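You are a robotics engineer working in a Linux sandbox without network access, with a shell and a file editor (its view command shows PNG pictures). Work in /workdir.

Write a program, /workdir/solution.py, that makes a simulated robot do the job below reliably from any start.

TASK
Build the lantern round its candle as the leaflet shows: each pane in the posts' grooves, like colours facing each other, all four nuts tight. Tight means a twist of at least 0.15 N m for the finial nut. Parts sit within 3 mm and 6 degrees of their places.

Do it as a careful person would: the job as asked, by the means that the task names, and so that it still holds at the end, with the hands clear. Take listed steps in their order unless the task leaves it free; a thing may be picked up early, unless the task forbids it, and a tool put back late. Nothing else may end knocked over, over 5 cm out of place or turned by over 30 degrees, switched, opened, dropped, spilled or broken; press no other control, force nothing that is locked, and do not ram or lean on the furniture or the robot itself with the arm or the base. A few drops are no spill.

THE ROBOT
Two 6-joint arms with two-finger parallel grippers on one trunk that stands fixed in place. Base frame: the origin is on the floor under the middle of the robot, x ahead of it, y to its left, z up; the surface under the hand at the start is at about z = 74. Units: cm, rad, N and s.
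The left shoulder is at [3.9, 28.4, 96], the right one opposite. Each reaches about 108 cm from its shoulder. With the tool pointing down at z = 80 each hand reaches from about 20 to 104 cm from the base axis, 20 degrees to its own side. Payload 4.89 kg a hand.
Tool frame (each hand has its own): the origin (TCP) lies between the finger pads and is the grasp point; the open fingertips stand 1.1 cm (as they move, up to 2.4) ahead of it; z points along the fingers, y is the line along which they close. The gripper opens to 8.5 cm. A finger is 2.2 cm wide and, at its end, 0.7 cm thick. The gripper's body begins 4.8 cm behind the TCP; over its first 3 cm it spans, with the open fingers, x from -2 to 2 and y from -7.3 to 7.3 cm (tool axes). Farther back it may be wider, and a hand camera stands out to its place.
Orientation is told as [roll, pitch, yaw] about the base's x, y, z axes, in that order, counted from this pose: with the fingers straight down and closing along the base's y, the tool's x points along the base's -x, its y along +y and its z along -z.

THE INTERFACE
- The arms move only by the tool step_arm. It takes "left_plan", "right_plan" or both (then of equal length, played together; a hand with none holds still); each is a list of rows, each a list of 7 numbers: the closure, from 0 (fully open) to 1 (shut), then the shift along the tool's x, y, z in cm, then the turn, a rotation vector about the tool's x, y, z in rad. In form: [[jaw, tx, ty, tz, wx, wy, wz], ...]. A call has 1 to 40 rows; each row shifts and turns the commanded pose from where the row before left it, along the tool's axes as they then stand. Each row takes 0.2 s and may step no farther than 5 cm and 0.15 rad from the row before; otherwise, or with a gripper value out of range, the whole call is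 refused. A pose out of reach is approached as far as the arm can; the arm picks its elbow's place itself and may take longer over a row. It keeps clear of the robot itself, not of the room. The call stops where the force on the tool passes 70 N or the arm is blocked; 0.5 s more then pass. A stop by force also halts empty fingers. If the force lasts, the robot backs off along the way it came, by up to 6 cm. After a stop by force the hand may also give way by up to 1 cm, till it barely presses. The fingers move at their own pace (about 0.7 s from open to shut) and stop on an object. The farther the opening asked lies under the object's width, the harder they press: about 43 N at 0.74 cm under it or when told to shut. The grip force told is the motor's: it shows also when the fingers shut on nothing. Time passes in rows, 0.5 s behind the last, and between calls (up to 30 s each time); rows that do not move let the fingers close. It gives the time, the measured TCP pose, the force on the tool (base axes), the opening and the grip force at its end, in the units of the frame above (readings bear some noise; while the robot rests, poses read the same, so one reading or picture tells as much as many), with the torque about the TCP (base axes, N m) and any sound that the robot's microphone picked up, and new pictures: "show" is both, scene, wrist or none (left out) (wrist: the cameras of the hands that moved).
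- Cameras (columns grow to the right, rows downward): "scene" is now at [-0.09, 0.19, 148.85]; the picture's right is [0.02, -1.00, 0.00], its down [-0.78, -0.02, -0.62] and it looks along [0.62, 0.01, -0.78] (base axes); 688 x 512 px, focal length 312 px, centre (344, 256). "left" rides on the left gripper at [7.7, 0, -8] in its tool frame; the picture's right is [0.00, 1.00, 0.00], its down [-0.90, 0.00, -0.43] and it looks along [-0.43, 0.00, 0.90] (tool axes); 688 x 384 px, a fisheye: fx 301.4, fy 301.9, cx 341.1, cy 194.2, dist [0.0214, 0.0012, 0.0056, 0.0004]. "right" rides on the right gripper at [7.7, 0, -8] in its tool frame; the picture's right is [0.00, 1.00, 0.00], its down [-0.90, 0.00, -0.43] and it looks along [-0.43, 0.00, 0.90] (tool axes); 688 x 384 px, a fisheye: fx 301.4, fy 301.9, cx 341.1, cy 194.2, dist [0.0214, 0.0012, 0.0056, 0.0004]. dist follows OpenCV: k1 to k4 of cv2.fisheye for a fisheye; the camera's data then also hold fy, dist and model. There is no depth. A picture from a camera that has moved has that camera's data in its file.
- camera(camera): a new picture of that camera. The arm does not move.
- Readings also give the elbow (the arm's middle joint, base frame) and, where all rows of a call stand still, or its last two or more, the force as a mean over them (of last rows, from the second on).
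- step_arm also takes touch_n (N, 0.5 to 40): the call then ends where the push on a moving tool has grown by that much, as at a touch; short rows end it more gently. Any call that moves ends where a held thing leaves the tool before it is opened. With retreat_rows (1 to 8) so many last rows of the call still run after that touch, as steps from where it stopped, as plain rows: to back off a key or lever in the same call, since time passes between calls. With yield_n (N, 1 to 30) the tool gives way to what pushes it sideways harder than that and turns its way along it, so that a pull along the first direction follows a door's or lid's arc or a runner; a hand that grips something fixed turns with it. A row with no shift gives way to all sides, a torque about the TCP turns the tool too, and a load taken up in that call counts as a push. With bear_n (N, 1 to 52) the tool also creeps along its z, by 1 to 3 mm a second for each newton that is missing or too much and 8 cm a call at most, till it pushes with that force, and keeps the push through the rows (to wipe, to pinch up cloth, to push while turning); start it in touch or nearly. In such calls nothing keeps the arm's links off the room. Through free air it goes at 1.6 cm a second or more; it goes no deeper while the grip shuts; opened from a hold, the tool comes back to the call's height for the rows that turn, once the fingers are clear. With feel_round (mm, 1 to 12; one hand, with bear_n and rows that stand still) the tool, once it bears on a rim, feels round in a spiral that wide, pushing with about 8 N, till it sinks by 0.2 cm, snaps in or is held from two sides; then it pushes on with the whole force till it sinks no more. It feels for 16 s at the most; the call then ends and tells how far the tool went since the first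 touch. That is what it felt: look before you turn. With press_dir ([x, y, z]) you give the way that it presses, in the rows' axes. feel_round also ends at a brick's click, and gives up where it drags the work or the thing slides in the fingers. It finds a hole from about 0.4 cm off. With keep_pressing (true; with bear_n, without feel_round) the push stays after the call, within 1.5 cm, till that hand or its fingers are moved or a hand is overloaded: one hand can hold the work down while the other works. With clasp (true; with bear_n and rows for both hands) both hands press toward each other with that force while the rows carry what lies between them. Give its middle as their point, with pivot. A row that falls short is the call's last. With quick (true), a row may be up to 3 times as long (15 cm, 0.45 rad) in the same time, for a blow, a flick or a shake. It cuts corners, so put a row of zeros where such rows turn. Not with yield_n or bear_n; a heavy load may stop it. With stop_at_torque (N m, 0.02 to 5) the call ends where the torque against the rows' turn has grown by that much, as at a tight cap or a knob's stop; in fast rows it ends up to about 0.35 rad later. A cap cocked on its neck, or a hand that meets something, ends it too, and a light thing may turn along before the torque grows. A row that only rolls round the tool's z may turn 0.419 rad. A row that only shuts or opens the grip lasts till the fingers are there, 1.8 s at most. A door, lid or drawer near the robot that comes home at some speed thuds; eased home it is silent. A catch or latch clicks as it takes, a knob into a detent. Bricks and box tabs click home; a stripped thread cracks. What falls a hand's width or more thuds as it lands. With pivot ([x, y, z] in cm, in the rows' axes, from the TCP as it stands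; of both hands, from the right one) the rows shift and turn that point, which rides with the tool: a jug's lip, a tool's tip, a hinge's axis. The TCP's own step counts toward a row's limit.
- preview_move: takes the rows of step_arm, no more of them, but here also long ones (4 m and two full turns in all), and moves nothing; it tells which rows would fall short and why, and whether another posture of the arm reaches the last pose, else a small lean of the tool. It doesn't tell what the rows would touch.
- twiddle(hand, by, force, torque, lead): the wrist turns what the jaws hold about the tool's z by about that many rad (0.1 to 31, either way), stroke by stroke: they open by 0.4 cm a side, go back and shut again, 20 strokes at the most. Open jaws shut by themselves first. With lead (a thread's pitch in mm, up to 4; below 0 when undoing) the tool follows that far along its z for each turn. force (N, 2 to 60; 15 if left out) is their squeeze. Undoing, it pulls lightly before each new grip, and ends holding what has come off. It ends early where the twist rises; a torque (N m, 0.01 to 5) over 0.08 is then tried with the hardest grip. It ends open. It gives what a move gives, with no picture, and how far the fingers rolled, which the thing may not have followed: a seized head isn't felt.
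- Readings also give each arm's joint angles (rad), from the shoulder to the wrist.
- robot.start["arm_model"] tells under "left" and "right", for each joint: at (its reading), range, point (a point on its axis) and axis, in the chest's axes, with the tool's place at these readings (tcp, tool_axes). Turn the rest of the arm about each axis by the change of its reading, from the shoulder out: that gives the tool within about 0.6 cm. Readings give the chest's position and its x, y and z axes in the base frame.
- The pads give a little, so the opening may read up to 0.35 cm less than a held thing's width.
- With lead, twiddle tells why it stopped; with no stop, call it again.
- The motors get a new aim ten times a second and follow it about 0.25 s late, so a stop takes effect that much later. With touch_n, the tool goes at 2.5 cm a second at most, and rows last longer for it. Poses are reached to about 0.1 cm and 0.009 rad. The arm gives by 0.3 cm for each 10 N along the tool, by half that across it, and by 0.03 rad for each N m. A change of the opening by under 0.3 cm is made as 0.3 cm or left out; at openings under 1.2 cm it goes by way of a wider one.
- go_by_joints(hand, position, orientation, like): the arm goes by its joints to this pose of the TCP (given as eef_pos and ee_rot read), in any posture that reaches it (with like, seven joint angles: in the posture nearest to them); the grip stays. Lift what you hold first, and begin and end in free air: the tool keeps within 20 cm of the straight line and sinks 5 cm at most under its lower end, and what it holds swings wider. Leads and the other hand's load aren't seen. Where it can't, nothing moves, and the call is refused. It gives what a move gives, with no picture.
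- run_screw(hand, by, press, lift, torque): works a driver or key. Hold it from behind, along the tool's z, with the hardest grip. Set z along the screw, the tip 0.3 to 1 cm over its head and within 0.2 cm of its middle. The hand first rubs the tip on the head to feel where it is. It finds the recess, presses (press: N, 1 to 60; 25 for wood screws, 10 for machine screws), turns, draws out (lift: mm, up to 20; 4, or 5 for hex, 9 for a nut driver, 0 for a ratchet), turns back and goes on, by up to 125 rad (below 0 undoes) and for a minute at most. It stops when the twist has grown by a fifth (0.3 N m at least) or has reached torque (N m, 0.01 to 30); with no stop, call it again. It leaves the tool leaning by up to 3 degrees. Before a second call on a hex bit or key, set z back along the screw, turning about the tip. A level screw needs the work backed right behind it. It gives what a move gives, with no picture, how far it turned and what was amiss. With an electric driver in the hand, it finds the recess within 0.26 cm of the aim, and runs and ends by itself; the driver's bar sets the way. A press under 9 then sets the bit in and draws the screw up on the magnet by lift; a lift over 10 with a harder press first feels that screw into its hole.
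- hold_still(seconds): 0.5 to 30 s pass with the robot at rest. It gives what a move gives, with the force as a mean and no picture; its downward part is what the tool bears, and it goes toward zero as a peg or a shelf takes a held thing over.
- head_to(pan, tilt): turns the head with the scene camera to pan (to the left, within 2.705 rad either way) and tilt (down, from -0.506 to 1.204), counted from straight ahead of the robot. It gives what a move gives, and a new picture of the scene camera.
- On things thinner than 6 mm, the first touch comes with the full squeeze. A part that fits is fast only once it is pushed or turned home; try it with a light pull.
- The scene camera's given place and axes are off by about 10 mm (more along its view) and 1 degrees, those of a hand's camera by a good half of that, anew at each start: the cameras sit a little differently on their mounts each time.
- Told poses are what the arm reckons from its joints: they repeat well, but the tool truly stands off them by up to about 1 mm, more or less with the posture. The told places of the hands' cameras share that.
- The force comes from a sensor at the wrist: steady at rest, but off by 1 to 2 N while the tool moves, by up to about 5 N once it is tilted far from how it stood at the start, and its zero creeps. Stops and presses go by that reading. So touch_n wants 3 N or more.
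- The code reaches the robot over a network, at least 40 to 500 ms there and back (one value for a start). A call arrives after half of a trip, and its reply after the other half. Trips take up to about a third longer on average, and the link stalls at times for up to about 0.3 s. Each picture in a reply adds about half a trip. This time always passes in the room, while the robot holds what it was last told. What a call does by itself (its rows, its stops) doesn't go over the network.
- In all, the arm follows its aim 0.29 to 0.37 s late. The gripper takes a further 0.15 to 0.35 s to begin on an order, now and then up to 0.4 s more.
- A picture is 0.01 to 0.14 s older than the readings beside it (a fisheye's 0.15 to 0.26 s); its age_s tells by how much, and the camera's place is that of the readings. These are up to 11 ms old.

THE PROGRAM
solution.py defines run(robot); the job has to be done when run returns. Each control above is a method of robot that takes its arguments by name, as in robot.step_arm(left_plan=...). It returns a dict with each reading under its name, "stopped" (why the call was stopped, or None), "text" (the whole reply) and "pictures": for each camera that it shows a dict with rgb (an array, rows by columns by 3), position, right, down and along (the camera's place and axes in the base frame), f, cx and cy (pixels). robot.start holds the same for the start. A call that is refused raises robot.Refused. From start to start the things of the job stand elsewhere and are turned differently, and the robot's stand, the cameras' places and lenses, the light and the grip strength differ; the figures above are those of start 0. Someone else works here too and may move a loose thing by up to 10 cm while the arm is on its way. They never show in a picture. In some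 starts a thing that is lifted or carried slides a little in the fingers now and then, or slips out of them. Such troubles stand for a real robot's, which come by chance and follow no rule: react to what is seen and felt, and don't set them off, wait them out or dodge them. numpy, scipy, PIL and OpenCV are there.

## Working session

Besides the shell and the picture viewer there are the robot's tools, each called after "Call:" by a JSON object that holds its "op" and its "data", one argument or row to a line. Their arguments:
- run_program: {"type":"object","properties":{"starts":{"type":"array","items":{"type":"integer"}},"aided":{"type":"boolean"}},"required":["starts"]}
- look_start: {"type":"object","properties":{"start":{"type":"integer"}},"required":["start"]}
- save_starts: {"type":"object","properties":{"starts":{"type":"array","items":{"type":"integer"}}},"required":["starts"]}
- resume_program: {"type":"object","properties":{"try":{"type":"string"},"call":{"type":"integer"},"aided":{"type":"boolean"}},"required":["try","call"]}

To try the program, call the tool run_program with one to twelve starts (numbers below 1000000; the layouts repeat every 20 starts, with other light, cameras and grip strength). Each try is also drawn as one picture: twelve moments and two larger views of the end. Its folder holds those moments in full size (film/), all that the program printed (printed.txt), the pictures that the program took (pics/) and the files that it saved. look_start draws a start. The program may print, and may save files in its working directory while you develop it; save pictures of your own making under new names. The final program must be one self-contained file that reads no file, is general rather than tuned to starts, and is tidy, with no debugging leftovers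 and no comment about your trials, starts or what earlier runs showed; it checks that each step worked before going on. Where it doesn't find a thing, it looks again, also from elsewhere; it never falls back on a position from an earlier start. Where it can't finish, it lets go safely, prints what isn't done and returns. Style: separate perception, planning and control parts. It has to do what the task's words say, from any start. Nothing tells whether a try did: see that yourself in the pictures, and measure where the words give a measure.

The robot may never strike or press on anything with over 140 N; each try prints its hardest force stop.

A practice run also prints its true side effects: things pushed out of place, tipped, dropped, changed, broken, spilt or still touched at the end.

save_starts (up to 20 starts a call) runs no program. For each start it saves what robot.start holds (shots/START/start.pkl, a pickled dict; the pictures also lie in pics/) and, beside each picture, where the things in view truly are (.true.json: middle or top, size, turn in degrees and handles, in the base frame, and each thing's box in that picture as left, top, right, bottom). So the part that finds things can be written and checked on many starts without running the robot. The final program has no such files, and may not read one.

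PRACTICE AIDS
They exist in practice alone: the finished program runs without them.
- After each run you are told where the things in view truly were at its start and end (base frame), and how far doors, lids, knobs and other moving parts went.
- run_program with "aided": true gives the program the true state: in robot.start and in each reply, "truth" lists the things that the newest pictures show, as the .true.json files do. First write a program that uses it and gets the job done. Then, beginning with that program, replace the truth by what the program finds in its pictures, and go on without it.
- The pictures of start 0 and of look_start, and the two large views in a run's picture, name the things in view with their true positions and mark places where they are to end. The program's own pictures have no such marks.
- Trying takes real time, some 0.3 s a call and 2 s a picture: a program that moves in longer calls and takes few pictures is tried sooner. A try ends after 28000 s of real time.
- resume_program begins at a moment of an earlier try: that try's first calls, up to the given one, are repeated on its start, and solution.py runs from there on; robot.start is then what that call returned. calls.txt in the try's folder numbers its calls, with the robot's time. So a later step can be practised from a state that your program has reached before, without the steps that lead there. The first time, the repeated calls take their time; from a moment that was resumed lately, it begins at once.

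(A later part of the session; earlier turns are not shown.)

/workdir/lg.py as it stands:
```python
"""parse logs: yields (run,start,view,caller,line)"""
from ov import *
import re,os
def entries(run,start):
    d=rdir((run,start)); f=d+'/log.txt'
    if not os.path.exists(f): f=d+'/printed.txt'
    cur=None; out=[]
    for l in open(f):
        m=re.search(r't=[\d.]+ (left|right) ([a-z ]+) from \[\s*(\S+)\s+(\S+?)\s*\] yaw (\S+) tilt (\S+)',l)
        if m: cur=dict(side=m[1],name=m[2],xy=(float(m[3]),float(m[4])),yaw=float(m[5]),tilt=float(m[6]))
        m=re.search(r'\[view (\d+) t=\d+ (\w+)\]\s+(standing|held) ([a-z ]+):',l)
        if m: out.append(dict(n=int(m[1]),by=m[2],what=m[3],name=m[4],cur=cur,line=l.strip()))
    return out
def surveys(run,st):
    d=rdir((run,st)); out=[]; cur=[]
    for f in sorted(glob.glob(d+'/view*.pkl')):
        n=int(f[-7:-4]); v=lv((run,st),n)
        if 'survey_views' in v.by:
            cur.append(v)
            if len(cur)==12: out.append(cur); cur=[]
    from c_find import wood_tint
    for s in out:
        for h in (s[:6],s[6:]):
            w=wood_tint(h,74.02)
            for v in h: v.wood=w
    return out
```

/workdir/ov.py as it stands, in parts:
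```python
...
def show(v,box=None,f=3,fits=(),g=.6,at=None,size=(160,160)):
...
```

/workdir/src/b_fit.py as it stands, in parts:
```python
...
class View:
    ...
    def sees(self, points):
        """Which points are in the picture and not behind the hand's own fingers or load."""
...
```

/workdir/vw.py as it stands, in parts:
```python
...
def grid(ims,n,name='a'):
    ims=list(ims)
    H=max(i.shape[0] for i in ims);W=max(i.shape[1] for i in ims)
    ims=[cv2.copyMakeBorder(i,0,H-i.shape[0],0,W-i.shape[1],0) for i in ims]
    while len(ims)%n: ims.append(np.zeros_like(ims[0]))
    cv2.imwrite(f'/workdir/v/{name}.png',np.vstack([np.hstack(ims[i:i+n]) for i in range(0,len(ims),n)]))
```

Call:
{"op": "run_program", "data": {
  "starts": [20,24,29,35]
}}

```text
start 20: the program ran to its end; ended at 792 s after 380 calls; force stops 0; side effects: none; picture: runs/022_start20/film.png
truly, at the start (base frame, cm): lantern candle middle [44.0, -25.2, 76.9], turned -9.0 degrees; grooved post middle [67.8, 24.4, 80.9], turned -53.0 degrees; grooved post middle [71.7, 19.1, 80.9], turned -53.0 degrees; grooved post middle [73.0, 28.4, 80.9], turned -53.0 degrees; grooved post middle [77.0, 23.1, 80.9], turned -53.0 degrees; amber pane middle [63.6, -19.3, 80.2], turned -1.0 degrees; violet pane middle [63.3, -31.3, 80.2], turned -1.0 degrees; amber pane middle [63.5, -23.3, 80.2], turned -1.0 degrees; violet pane middle [63.4, -27.3, 80.2], turned -1.0 degrees; lantern roof middle [46.1, 6.1, 76.1], turned 128.0 degrees; finial nut middle [65.9, 10.6, 75.1], turned 155.0 degrees; finial nut middle [72.5, -18.4, 75.1], turned -103.0 degrees; finial nut middle [53.9, -14.7, 75.1], turned -51.0 degrees; finial nut middle [44.5, -11.0, 75.1], turned -150.0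 degrees; pane rack middle [63.5, -25.3, 75.7], turned -91.0 degrees; peg board middle [72.4, 23.7, 75.5], turned -53.0 degrees
truly, at the end (base frame, cm): lantern candle middle [66.0, -2.5, 78.1], turned -13.0 degrees; grooved post middle [60.9, -7.7, 80.7], turned 0.0 degrees; grooved post middle [71.3, -7.7, 80.7], turned 90.0 degrees; grooved post middle [60.9, 2.7, 80.7], turned -90.0 degrees; grooved post middle [71.3, 2.6, 80.7], turned -180.0 degrees; amber pane middle [63.6, -19.3, 80.2], turned -1.0 degrees; violet pane middle [63.3, -31.3, 80.2], turned -1.0 degrees; amber pane middle [63.5, -23.3, 80.2], turned -1.0 degrees; violet pane middle [63.4, -27.3, 80.2], turned -1.0 degrees; lantern roof middle [46.1, 6.1, 76.1], turned 128.0 degrees; finial nut middle [65.9, 10.6, 75.1], turned 155.0 degrees; finial nut middle [72.5, -18.4, 75.1], turned -103.0 degrees; finial nut middle [53.9, -14.7, 75.1], turned -51.0 degrees; finial nut middle [44.5, -11.0, 75.1], turned -150.0 degrees; pane rack middle [63.5, -25.3, 75.7], turned -91.0 degrees
Looking again: the candle left the right hand.
Looking again: the post left the left hand.
Looking again: the post left the left hand.
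Stopping: test over. Not done: amber pane, amber pane, violet pane, violet pane, roof, nut, nut, nut, nut.

start 24: the program ran to its end; ended at 1062 s after 502 calls; force stops 0; side effects: none; picture: runs/022_start24/film.png
truly, at the start (base frame, cm): lantern candle middle [55.6, -33.1, 76.9], turned -29.0 degrees; grooved post middle [67.4, 20.9, 80.9], turned -94.0 degrees; grooved post middle [66.9, 14.3, 80.9], turned -94.0 degrees; grooved post middle [73.9, 20.4, 80.9], turned -94.0 degrees; grooved post middle [73.5, 13.9, 80.9], turned -94.0 degrees; amber pane middle [75.8, -9.6, 80.2], turned 6.0 degrees; violet pane middle [77.0, -21.5, 80.2], turned 6.0 degrees; amber pane middle [76.2, -13.5, 80.2], turned 6.0 degrees; violet pane middle [76.6, -17.5, 80.2], turned 6.0 degrees; lantern roof middle [48.8, 20.9, 76.1], turned -4.0 degrees; finial nut middle [66.6, -12.1, 75.1], turned -30.0 degrees; finial nut middle [54.1, -12.7, 75.1], turned -108.0 degrees; finial nut middle [69.1, -32.4, 75.1], turned -145.0 degrees; finial nut middle [47.8, -13.1, 75.1], turned -46.0 degrees; peg board middle [70.4, 17.4, 75.5], turned -94.0 degrees; lantern base middle [66.0, 2.5, 80.7], turned -90.0 degrees
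truly, at the end (base frame, cm): lantern candle middle [66.0, 2.5, 78.1], turned 12.0 degrees; grooved post middle [66.5, 17.6, 80.9], turned -126.0 degrees; grooved post middle [60.7, -2.6, 80.7], turned 0.0 degrees; grooved post middle [71.3, 7.7, 80.7], turned 180.0 degrees; grooved post middle [60.7, 7.7, 80.7], turned -90.0 degrees; amber pane middle [75.8, -9.6, 80.2], turned 6.0 degrees; violet pane middle [77.0, -21.5, 80.2], turned 6.0 degrees; amber pane middle [76.2, -13.5, 80.2], turned 6.0 degrees; violet pane middle [76.6, -17.5, 80.2], turned 6.0 degrees; lantern roof middle [48.8, 20.9, 76.1], turned -4.0 degrees; finial nut middle [66.6, -12.1, 75.1], turned -30.0 degrees; finial nut middle [54.1, -12.7, 75.1], turned -108.0 degrees; finial nut middle [69.1, -32.4, 75.1], turned -145.0 degrees; finial nut middle [47.8, -13.1, 75.1], turned -46.0 degrees
Looking again: the candle left the right hand.
Looking again: no candle is to be seen.
Looking again: the post left the left hand.
Looking again: the post left the left hand.
Looking again: no post is to be seen.
Looking again: no post is to be seen.
Looking again: no post is to be seen.
Looking again: no post is to be seen.
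Stopping: no post is to be seen. Not done: post, amber pane, amber pane, violet pane, violet pane, roof, nut,

start 29: the program ran to its end; ended at 939 s after 390 calls; force stops 0; side effects: none; picture: runs/022_start29/film.png
truly, at the start (base frame, cm): lantern candle middle [45.1, -14.7, 76.9], turned 44.0 degrees; grooved post middle [66.2, 20.8, 80.9], turned -81.0 degrees; grooved post middle [67.2, 14.3, 80.9], turned -81.0 degrees; grooved post middle [72.7, 21.9, 80.9], turned -81.0 degrees; grooved post middle [73.7, 15.4, 80.9], turned -81.0 degrees; amber pane middle [73.5, -8.7, 80.2], turned -6.0 degrees; violet pane middle [72.2, -20.6, 80.2], turned -6.0 degrees; amber pane middle [73.0, -12.7, 80.2], turned -6.0 degrees; violet pane middle [72.6, -16.7, 80.2], turned -6.0 degrees; lantern roof middle [54.6, 20.4, 76.1], turned 92.0 degrees; finial nut middle [85.1, 2.2, 75.1], turned -162.0 degrees; finial nut middle [62.2, -17.5, 75.1], turned -54.0 degrees; finial nut middle [60.6, -8.6, 75.1], turned -66.0 degrees; finial nut middle [73.9, -31.9, 75.1], turned -115.0 degrees; peg board middle [70.0, 18.1, 75.5], turned -81.0 degrees; pane rack middle [72.8, -14.7, 75.7], turned -96.0 degrees
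truly, at the end (base frame, cm): lantern candle middle [70.9, 2.5, 78.1], turned 44.0 degrees; grooved post middle [65.9, -2.7, 80.7], turned 0.0 degrees; grooved post middle [65.8, 7.6, 80.7], turned -90.0 degrees; grooved post middle [76.2, 7.7, 80.7], turned 180.0 degrees; grooved post middle [74.3, 13.6, 80.9], turned -113.0 degrees; amber pane middle [73.5, -8.7, 80.2], turned -6.0 degrees; violet pane middle [72.2, -20.6, 80.2], turned -6.0 degrees; amber pane middle [73.0, -12.7, 80.2], turned -6.0 degrees; violet pane middle [72.6, -16.7, 80.2], turned -6.0 degrees; lantern roof middle [54.6, 20.4, 76.1], turned 92.0 degrees; finial nut middle [85.1, 2.2, 75.1], turned -162.0 degrees; finial nut middle [62.2, -17.5, 75.1], turned -54.0 degrees; finial nut middle [60.6, -8.6, 75.1], turned -66.0 degrees; finial nut middle [73.9, -31.9, 75.1], turned -115.0 degrees
Looking again: the candle left the right hand.
Looking again: the post left the left hand.
Looking again: no hand can get at the post.
Looking again: no post is to be seen.
Looking again: no post is to be seen.
Looking again: the post isn't where it was seen.
Stopping: no hand can get at the post. Not done: post, amber pane, amber pane, violet pane, violet pane, roof,

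start 35: the program ran to its end; ended at 818 s after 406 calls; force stops 0; side effects: none; picture: runs/022_start35/film.png
truly, at the start (base frame, cm): lantern candle middle [83.8, 5.2, 76.9], turned 24.0 degrees; grooved post middle [77.1, 31.3, 80.9], turned -99.0 degrees; grooved post middle [76.1, 24.7, 80.9], turned -99.0 degrees; grooved post middle [83.6, 30.2, 80.9], turned -99.0 degrees; grooved post middle [82.6, 23.7, 80.9], turned -99.0 degrees; amber pane middle [66.4, -9.7, 80.2], turned 2.0 degrees; violet pane middle [66.9, -21.7, 80.2], turned 2.0 degrees; amber pane middle [66.6, -13.7, 80.2], turned 2.0 degrees; violet pane middle [66.7, -17.7, 80.2], turned 2.0 degrees; lantern roof middle [57.2, 28.8, 76.1], turned 109.0 degrees; finial nut middle [95.4, -22.8, 75.1], turned -3.0 degrees; finial nut middle [43.7, -6.6, 75.1], turned 121.0 degrees; finial nut middle [78.9, -26.0, 75.1], turned 42.0 degrees; finial nut middle [85.0, -4.7, 75.1], turned -6.0 degrees; pane rack middle [66.7, -15.7, 75.7], turned -88.0 degrees; peg board middle [79.8, 27.5, 75.5], turned -99.0 degrees
truly, at the end (base frame, cm): lantern candle middle [71.0, 7.5, 78.1], turned 35.0 degrees; grooved post middle [65.9, 12.8, 80.7], turned -90.0 degrees; grooved post middle [65.8, 2.3, 80.7], turned 90.0 degrees; grooved post middle [61.8, 23.8, 75.3], turned -70.0 degrees; grooved post middle [76.3, 12.6, 80.7], turned -180.0 degrees; amber pane middle [66.4, -9.7, 80.2], turned 2.0 degrees; violet pane middle [66.9, -21.7, 80.2], turned 2.0 degrees; amber pane middle [66.6, -13.7, 80.2], turned 2.0 degrees; violet pane middle [66.7, -17.7, 80.2], turned 2.0 degrees; lantern roof middle [57.1, 28.9, 76.1], turned 109.0 degrees; finial nut middle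 [95.4, -22.8, 75.1], turned -3.0 degrees; finial nut middle [43.7, -6.6, 75.1], turned 121.0 degrees; finial nut middle [85.0, -4.7, 75.1], turned -6.0 degrees
Looking again: the post left the left hand.
Looking again: the post left the left hand.
Looking again: no post is to be seen.
Looking again: no post is to be seen.
Looking again: no hand can get at the post.
Looking again: no post is to be seen.
Stopping: no post is to be seen. Not done: post, amber pane, amber pane, violet pane, violet pane, roof, nut,
```

```bash
cd /workdir; cat > sl.sh <<'E'
#!/bin/bash
# short log
sed -e 's/pane \(amber\|violet\) [0-9. -]*; \([0-9.-]*; \)\?//g' -e 's/nut 0\.[0-9]*; //g' "$1" | grep -v "^roof 0\|^board 0\|^rack 0\|^base 0\|stock\|calibration\|stroke\|tighten\|grooves\|lantern:\|resurvey\|^$" | cut -c1-${2:-170}
E
chmod +x sl.sh; ./sl.sh runs/022_start24/log.txt
```

```text
posts [0.82, 0.69, 0.8, 0.93]
candle 0.83; 
   [view 24 t=136 look_over]      standing candle: 1.00 [ 0.099 -0.012  0.   ]
   t=135.5 right candle from [ 55.599 -33.012] yaw -0.0 tilt 0.0 to [0.  0.  1.2]
   [view 25 t=140 pick_up]      standing candle: 0.94 [-0.019  0.005  0.   ]
DROP at row 17
DROPPED at [63.75 -4.65 94.82]
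Looking again: the candle left the right hand.
posts [0.89, 0.87, 0.96, 0.92]
candle 0.33; toppled candle 8 0.4 None; 
Looking again: no candle is to be seen.
posts [0.75, 0.79, 0.81, 0.8]
candle 0.36; toppled candle 129 0.67 [ -0.809   0.588   0.     67.5   -22.5    77.636];       toppled candle: 0.90 [ 1.443 -0.14   0.12  -0.053  0.049  0.   ]
      wick 0.24      wick 0.14
   [view 50 t=306 look_over]      toppled candle: 0.89 [ 0.005  0.031 -0.016  0.026  0.001  0.   ]
   t=306.4 right candle from [ 67.482 -22.351] yaw 2.54 tilt 0.79 to [ -5.235 -24.783   0.   ]
   [view 51 t=310 pick_up]      toppled candle: 0.81 [ 0.021  0.023  0.121 -0.017  0.002  0.   ]
   [view 52 t=333 hover]      held candle: 0.87 [ 0.171  0.056 -0.133]
   [view 53 t=345 confirm]      standing candle: 0.84 [0.135 0.042 0.   ]
      seated [0.135 0.042 0.   ]
   [view 54 t=350 look_over]      standing candle: 0.86 [ 0.049 -0.02   0.   ]
   t=350.3 right candle from [ 60.759 -22.428] yaw -1.57 tilt 0.0 to [0.  0.  1.2]
   [view 55 t=355 pick_up]      standing candle: 0.83 [0.003 0.05  0.   ]
SHALLOW 1.2
   [view 56 t=371 hover]      held candle: 0.84 [-0.031  0.071 -1.109]
   [view 57 t=375 hover]      held candle: 0.84 [-0.031  0.07   0.   ]
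   [view 58 t=391 confirm]      standing candle: 0.93 [0.037 0.019 0.   ]
      seated [0.037 0.019 0.   ]
   [view 59 t=408 look_over]      standing post: 0.98 [ 0.2    0.063 -0.014]
   t=407.6 left post from [73.921 20.425] yaw -0.07 tilt 0.0 to [5.2 5.2 1.2]
   [view 60 t=413 pick_up]      standing post: 1.00 [-0.007  0.023 -0.001]
DROP at row 9
DROPPED at [73.93 20.09 99.76]
Looking again: the post left the left hand.
posts [0.22, 0.68, 0.75, 0.91]
post 0.08; toppled post 2385 0.58 [-0.056 -0.537  0.841 74.5   21.    76.436];       toppled post: 0.95 [ 0.402 -0.509  0.448 -0.012 -0.052  0.051]
   [view 73 t=504 look_over]      toppled post: 1.00 [ 0.002  0.012 -0.209  0.003  0.005  0.   ]
   t=504.0 left post from [73.953 20.577] yaw 1.51 tilt 0.79 to [-23.235   2.217   0.   ]
   [view 74 t=507 pick_up]      toppled post: 0.99 [-0.02  -0.018 -0.057 -0.003 -0.001 -0.   ]
   [view 75 t=525 hover]      held post: 0.97 [ 0.015  0.01  -0.037  0.003 -0.     0.002]
   [view 76 t=536 confirm]      standing post: 1.00 [ 0.056  0.042 -0.003]
      seated [ 0.056  0.042 -0.003]
   [view 77 t=542 look_over]      standing post: 0.99 [ 0.011 -0.037 -0.008]
   t=542.2 left post from [42.745  4.817] yaw -0.01 tilt 0.0 to [5.2 5.2 1.2]
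   [view 78 t=546 pick_up]      standing post: 1.00 [-0.012  0.006  0.007]
   [view 79 t=560 hover]      held post: 0.88 [-0.032 -0.026  0.029 -0.     0.002  0.003]
      lowered 6 -0.01 [-0.6  0.2  0.7]
   [view 80 t=587 confirm]      standing post: 0.92 [-0.057  0.016  0.014]
      seated [-0.057  0.016  0.014]
   [view 81 t=591 look_over]      standing post: 1.00 [-0.14   0.158  0.005]
   t=591.1 left post from [73.491 13.947] yaw 1.52 tilt 0.0 to [-5.2  5.2  1.2]
   [view 82 t=594 pick_up]      standing post: 1.00 [ 0.011  0.01  -0.002]
SHALLOW 0.5
   [view 83 t=607 hover]      held post: 0.54 [ 0.053  0.032 -0.02   0.003  0.008 -0.002]
      SLID post: 0.99 [-0.152  0.007  0.634 -0.004  0.009 -0.003]
   [view 84 t=609 hover]      held post: 0.98 [ 0.     0.004  0.002 -0.003 -0.     0.001]
      lowered 6 -0.15 [-1.22  0.75  5.09]
   [view 85 t=630 confirm]      standing post: 0.84 [-0.029 -0.039 -0.006]
      seated [-0.029 -0.039 -0.006]
   [view 86 t=635 look_over]      standing post: 1.00 [-0.012  0.177 -0.007]
   t=634.6 left post from [67.374 20.895] yaw 1.51 tilt 0.0 to [-5.2 -5.2  1.2]
   [view 87 t=638 pick_up]      standing post: 1.00 [ 0.03  -0.01  -0.003]
DROP at row 17
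DROPPED at [65.8  15.29 99.97]
Looking again: the post left the left hand.
posts [0.0, 0.03, 0.95, 0.08]
post 0.16; toppled post 2184 0.4 None; 
   [view 100 t=728 look_over]      standing post: 0.79 [-0.155  0.126 -0.021]
   [view 101 t=735 look_over]      standing post: 0.99 [-0.083  0.038 -0.002]
   t=735.0 left post from [66.928 14.342] yaw 1.49 tilt 0.0 to [-5.2 -5.2  1.2]
   [view 102 t=738 pick_up]      standing post: 0.98 [ 0.022 -0.011  0.004]
   [view 103 t=758 hover]      held post: 0.96 [-0.03  -0.001  0.027  0.003 -0.     0.001]
      lowered 6 -0.02 [-1.38  1.69  5.93]
   [view 104 t=785 confirm]      standing post: 0.95 [-0.069  0.076  0.008]
      seated [-0.069  0.076  0.008]
Looking again: no post is to be seen.
posts [0.0, -0.0, 0.03, 0.02]
post 0.13; toppled post 2114 0.4 None; 
Looking again: no post is to be seen.
posts [0.0, -0.0, 0.12, 0.04]
post 0.09; toppled post 2120 0.4 None; 
Looking again: no post is to be seen.
posts [0.0, 0.01, 0.25, 0.07]
post 0.16; toppled post 2099 0.4 None; 
Looking again: no post is to be seen.
posts [0.0, -0.0, 0.04, 0.02]
post 0.11; toppled post 2099 0.4 None; 
Stopping: no post is to be seen. Not done: post, amber pane, amber pane, violet pane, violet pane, roof, nut, nut, nut, nut.
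```

```bash
cd /workdir; ./sl.sh runs/022_start35/log.txt | tail -42
```

```text
   [view 48 t=327 pick_up]      standing post: 0.98 [-0.026  0.013  0.006]
SHALLOW 2.3
   [view 49 t=338 hover]      held post: 0.52 [-0.022  0.003  0.024 -0.002 -0.001 -0.002]
      SLID post: 0.99 [-0.073 -0.001  2.394 -0.002  0.002  0.001]
   [view 50 t=340 hover]      held post: 0.99 [-0.    -0.008 -0.001 -0.003 -0.     0.001]
      lowered 6 -0.02 [-0.1  0.   1.1]
   [view 51 t=362 confirm]      standing post: 0.82 [-0.011 -0.019 -0.022]
      seated [-0.011 -0.019 -0.022]
   [view 52 t=369 look_over]      standing post: 1.00 [ 0.28   0.166 -0.028]
   t=369.2 left post from [76.027 24.877] yaw -1.76 tilt 0.0 to [-5.2 -5.2  1.2]
   [view 53 t=372 pick_up]      standing post: 1.00 [0.022 0.046 0.007]
DROP at row 12
DROPPED at [73.69 19.62 99.81]
Looking again: the post left the left hand.
posts [0.16, 0.0, 0.0, 0.02]
post 0.26; toppled post 2343 0.83 [-0.206  0.969  0.14  88.5   19.5   75.04 ];       toppled post: 0.79 [ 0.055 -1.089  0.289 -0.102 -0.045 -1.326]
   [view 66 t=462 look_over]      toppled post: 0.98 [-0.008  0.299 -0.382 -0.008 -0.001  0.   ]
   t=462.5 left post from [89.537 19.661] yaw -1.23 tilt 0.79 to [-23.235   3.692   0.   ]
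   [view 67 t=466 pick_up]      toppled post: 0.99 [ 0.048  0.135  0.168  0.015 -0.004 -0.   ]
   [view 68 t=481 hover]      held post: 0.93 [ 0.087  0.011  0.009 -0.002  0.003  0.   ]
   [view 69 t=492 confirm]      standing post: 1.00 [-0.018  0.146  0.001]
      seated [-0.018  0.146  0.001]
   [view 70 t=496 look_over]      standing post: 1.00 [-0.011 -0.024  0.008]
   t=495.7 left post from [47.722 11.372] yaw 0.01 tilt 0.0 to [-5.2 -5.2  1.2]
   [view 71 t=501 pick_up]      standing post: 1.00 [ 0.019 -0.005 -0.01 ]
   [view 72 t=517 hover]      held post: 0.95 [-0.028  0.025  0.044  0.006 -0.003  0.001]
      lowered 6 0.03 [0.2 0.5 0.4]
   [view 73 t=542 confirm]      standing post: 0.95 [-0.001  0.046  0.003]
      seated [-0.001  0.046  0.003]
Looking again: no post is to be seen.
posts [0.0, 0.0, 0.0, 0.0]
post 0.27; toppled post 2170 0.4 None; 
Looking again: no post is to be seen.
posts [0.0, 0.0, 0.0, 0.0]
post 0.26; toppled post 2144 0.46 [  0.     1.     0.   110.5   25.    76.44];       toppled post: 0.62 [ 1.092 -1.648 -1.053  0.018  0.026 -0.336]
Looking again: no hand can get at the post.
posts [0.0, 0.0, 0.0, 0.0]
post 0.26; toppled post 2124 0.4 None; 
Looking again: no post is to be seen.
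posts [0.0, 0.0, 0.0, 0.0]
post 0.23; toppled post 2167 0.4 None; 
Stopping: no post is to be seen. Not done: post, amber pane, amber pane, violet pane, violet pane, roof, nut, nut, nut, nut.
```

```bash
cd /workdir; ./sl.sh runs/022_start29/log.txt | tail -32; ./sl.sh runs/022_start35/log.txt | head -22; cat > m50.py <<'E'
from lg import *
from c_measure import *
ims=[]
for r,k,p in (((22,24),1,(65.5,-21,76)),((22,24),-1,(66.5,17.6,80.9)),((22,29),-1,(74.3,13.6,80.9)),((22,35),-1,(61.8,23.8,75.3))):
    vs=surveys(*r)[k]; c=np.array(p,float)
    near=sorted([v for v in vs if v.sees(c[None])[0]],key=lambda v:np.linalg.norm(v.eye-c))[:4]
    ims+=[show(v,at=c,size=(170,140),f=2,g=.8) for v in near]
grid(ims,4)
E
python3 m50.py
```

```text
   [view 64 t=501 pick_up]      standing post: 1.00 [ 0.014  0.034 -0.002]
SHALLOW 0.5
   [view 65 t=513 hover]      held post: 0.64 [ 0.061  0.009  0.007 -0.002  0.008 -0.   ]
      SLID post: 0.99 [-0.112 -0.039  0.561 -0.01   0.007 -0.006]
   [view 66 t=516 hover]      held post: 0.97 [-0.001 -0.043  0.002 -0.009 -0.    -0.001]
      lowered 6 -0.07 [-0.4 -1.1 -0.4]
   [view 67 t=539 confirm]      standing post: 0.89 [ 0.061 -0.024 -0.015]
      seated [ 0.061 -0.024 -0.015]
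   [view 68 t=548 look_over]      standing post: 1.00 [ 0.238  0.087 -0.003]
   t=547.7 left post from [66.196 20.866] yaw 1.73 tilt 0.0 to [-5.2 -5.2  1.2]
   [view 69 t=551 pick_up]      standing post: 1.00 [-0.006  0.006 -0.006]
DROP at row 6
DROPPED at [66.14 20.88 87.1 ]
   [view 70 t=574 hover]      held post: 0.62 [-0.035  0.026 -0.023  0.008 -0.001 -0.002]
      SLID post: 1.00 [-0.062 -0.027  3.181 -0.    -0.    -0.002]
   [view 71 t=577 hover]      held post: 1.00 [-0.002 -0.026 -0.003 -0.     0.    -0.003]
      lowered 6 -0.01 [-0.7 -1.  -0.4]
   [view 72 t=606 confirm]      standing post: 0.92 [0.045 0.045 0.012]
      seated [0.045 0.045 0.012]
Looking again: no hand can get at the post.
posts [0.0, 0.0, 0.05, 0.43]
post 0.25; toppled post 2120 0.4 None; 
Looking again: no post is to be seen.
posts [0.0, 0.0, 0.04, 0.37]
post 0.16; toppled post 2119 0.4 None; 
Looking again: no post is to be seen.
posts [0.0, 0.0, 0.02, 0.51]
   [view 109 t=846 look_over]      standing post: 0.69 [ 0.431 -0.184 -0.165]
Looking again: the post isn't where it was seen.
posts [0.0, 0.0, 0.05, 0.43]
post 0.26; toppled post 2123 0.42 [  0.      1.      0.    110.5    25.     76.437];       toppled post: 0.81 [ 1.877 -1.208 -0.027  0.034  0.111 -0.771]
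Stopping: no hand can get at the post. Not done: post, amber pane, amber pane, violet pane, violet pane, roof, nut, nut, nut, nut.
posts [0.91, 0.92, 0.77, 0.81]
candle 0.77; 
   [view 24 t=127 look_over]      standing candle: 0.93 [ 0.034 -0.035  0.   ]
   t=126.6 left candle from [83.784  5.215] yaw -0.26 tilt 0.0 to [0.  0.  1.2]
   [view 25 t=132 pick_up]      standing candle: 0.99 [0.035 0.018 0.   ]
DROP at row 6
DROPPED at [83.87  5.12 80.74]
   [view 26 t=147 hover]      held candle: 0.81 [ 0.022  0.006 -3.233]
   [view 27 t=151 hover]      held candle: 0.83 [ 0.025  0.005 -0.006]
   [view 28 t=169 confirm]      standing candle: 0.97 [0.051 0.054 0.   ]
      seated [0.051 0.054 0.   ]
   [view 29 t=176 look_over]      standing post: 0.98 [0.269 0.394 0.003]
   t=176.3 left post from [83.603 30.34 ] yaw -1.73 tilt 0.0 to [5.2 5.2 1.2]
   [view 30 t=179 pick_up]      standing post: 0.99 [-0.015  0.011  0.006]
DROP at row 17
DROPPED at [78.15 17.6  99.86]
Looking again: the post left the left hand.
posts [-0.0, 0.67, 0.68, 0.82]
post 0.17; toppled post 2377 0.45 [  0.     1.     0.   110.5   25.    76.44];       toppled post: 0.67 [ 1.028 -1.435 -0.362  0.016  0.021 -0.499]
   [view 43 t=274 look_over]      standing post: 1.00 [ 0.263  0.134 -0.001]
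   t=274.1 left post from [82.523 23.815] yaw -0.16 tilt 0.0 to [5.2 5.2 1.2]
   [view 44 t=276 pick_up]      standing post: 1.00 [0.017 0.014 0.001]
```

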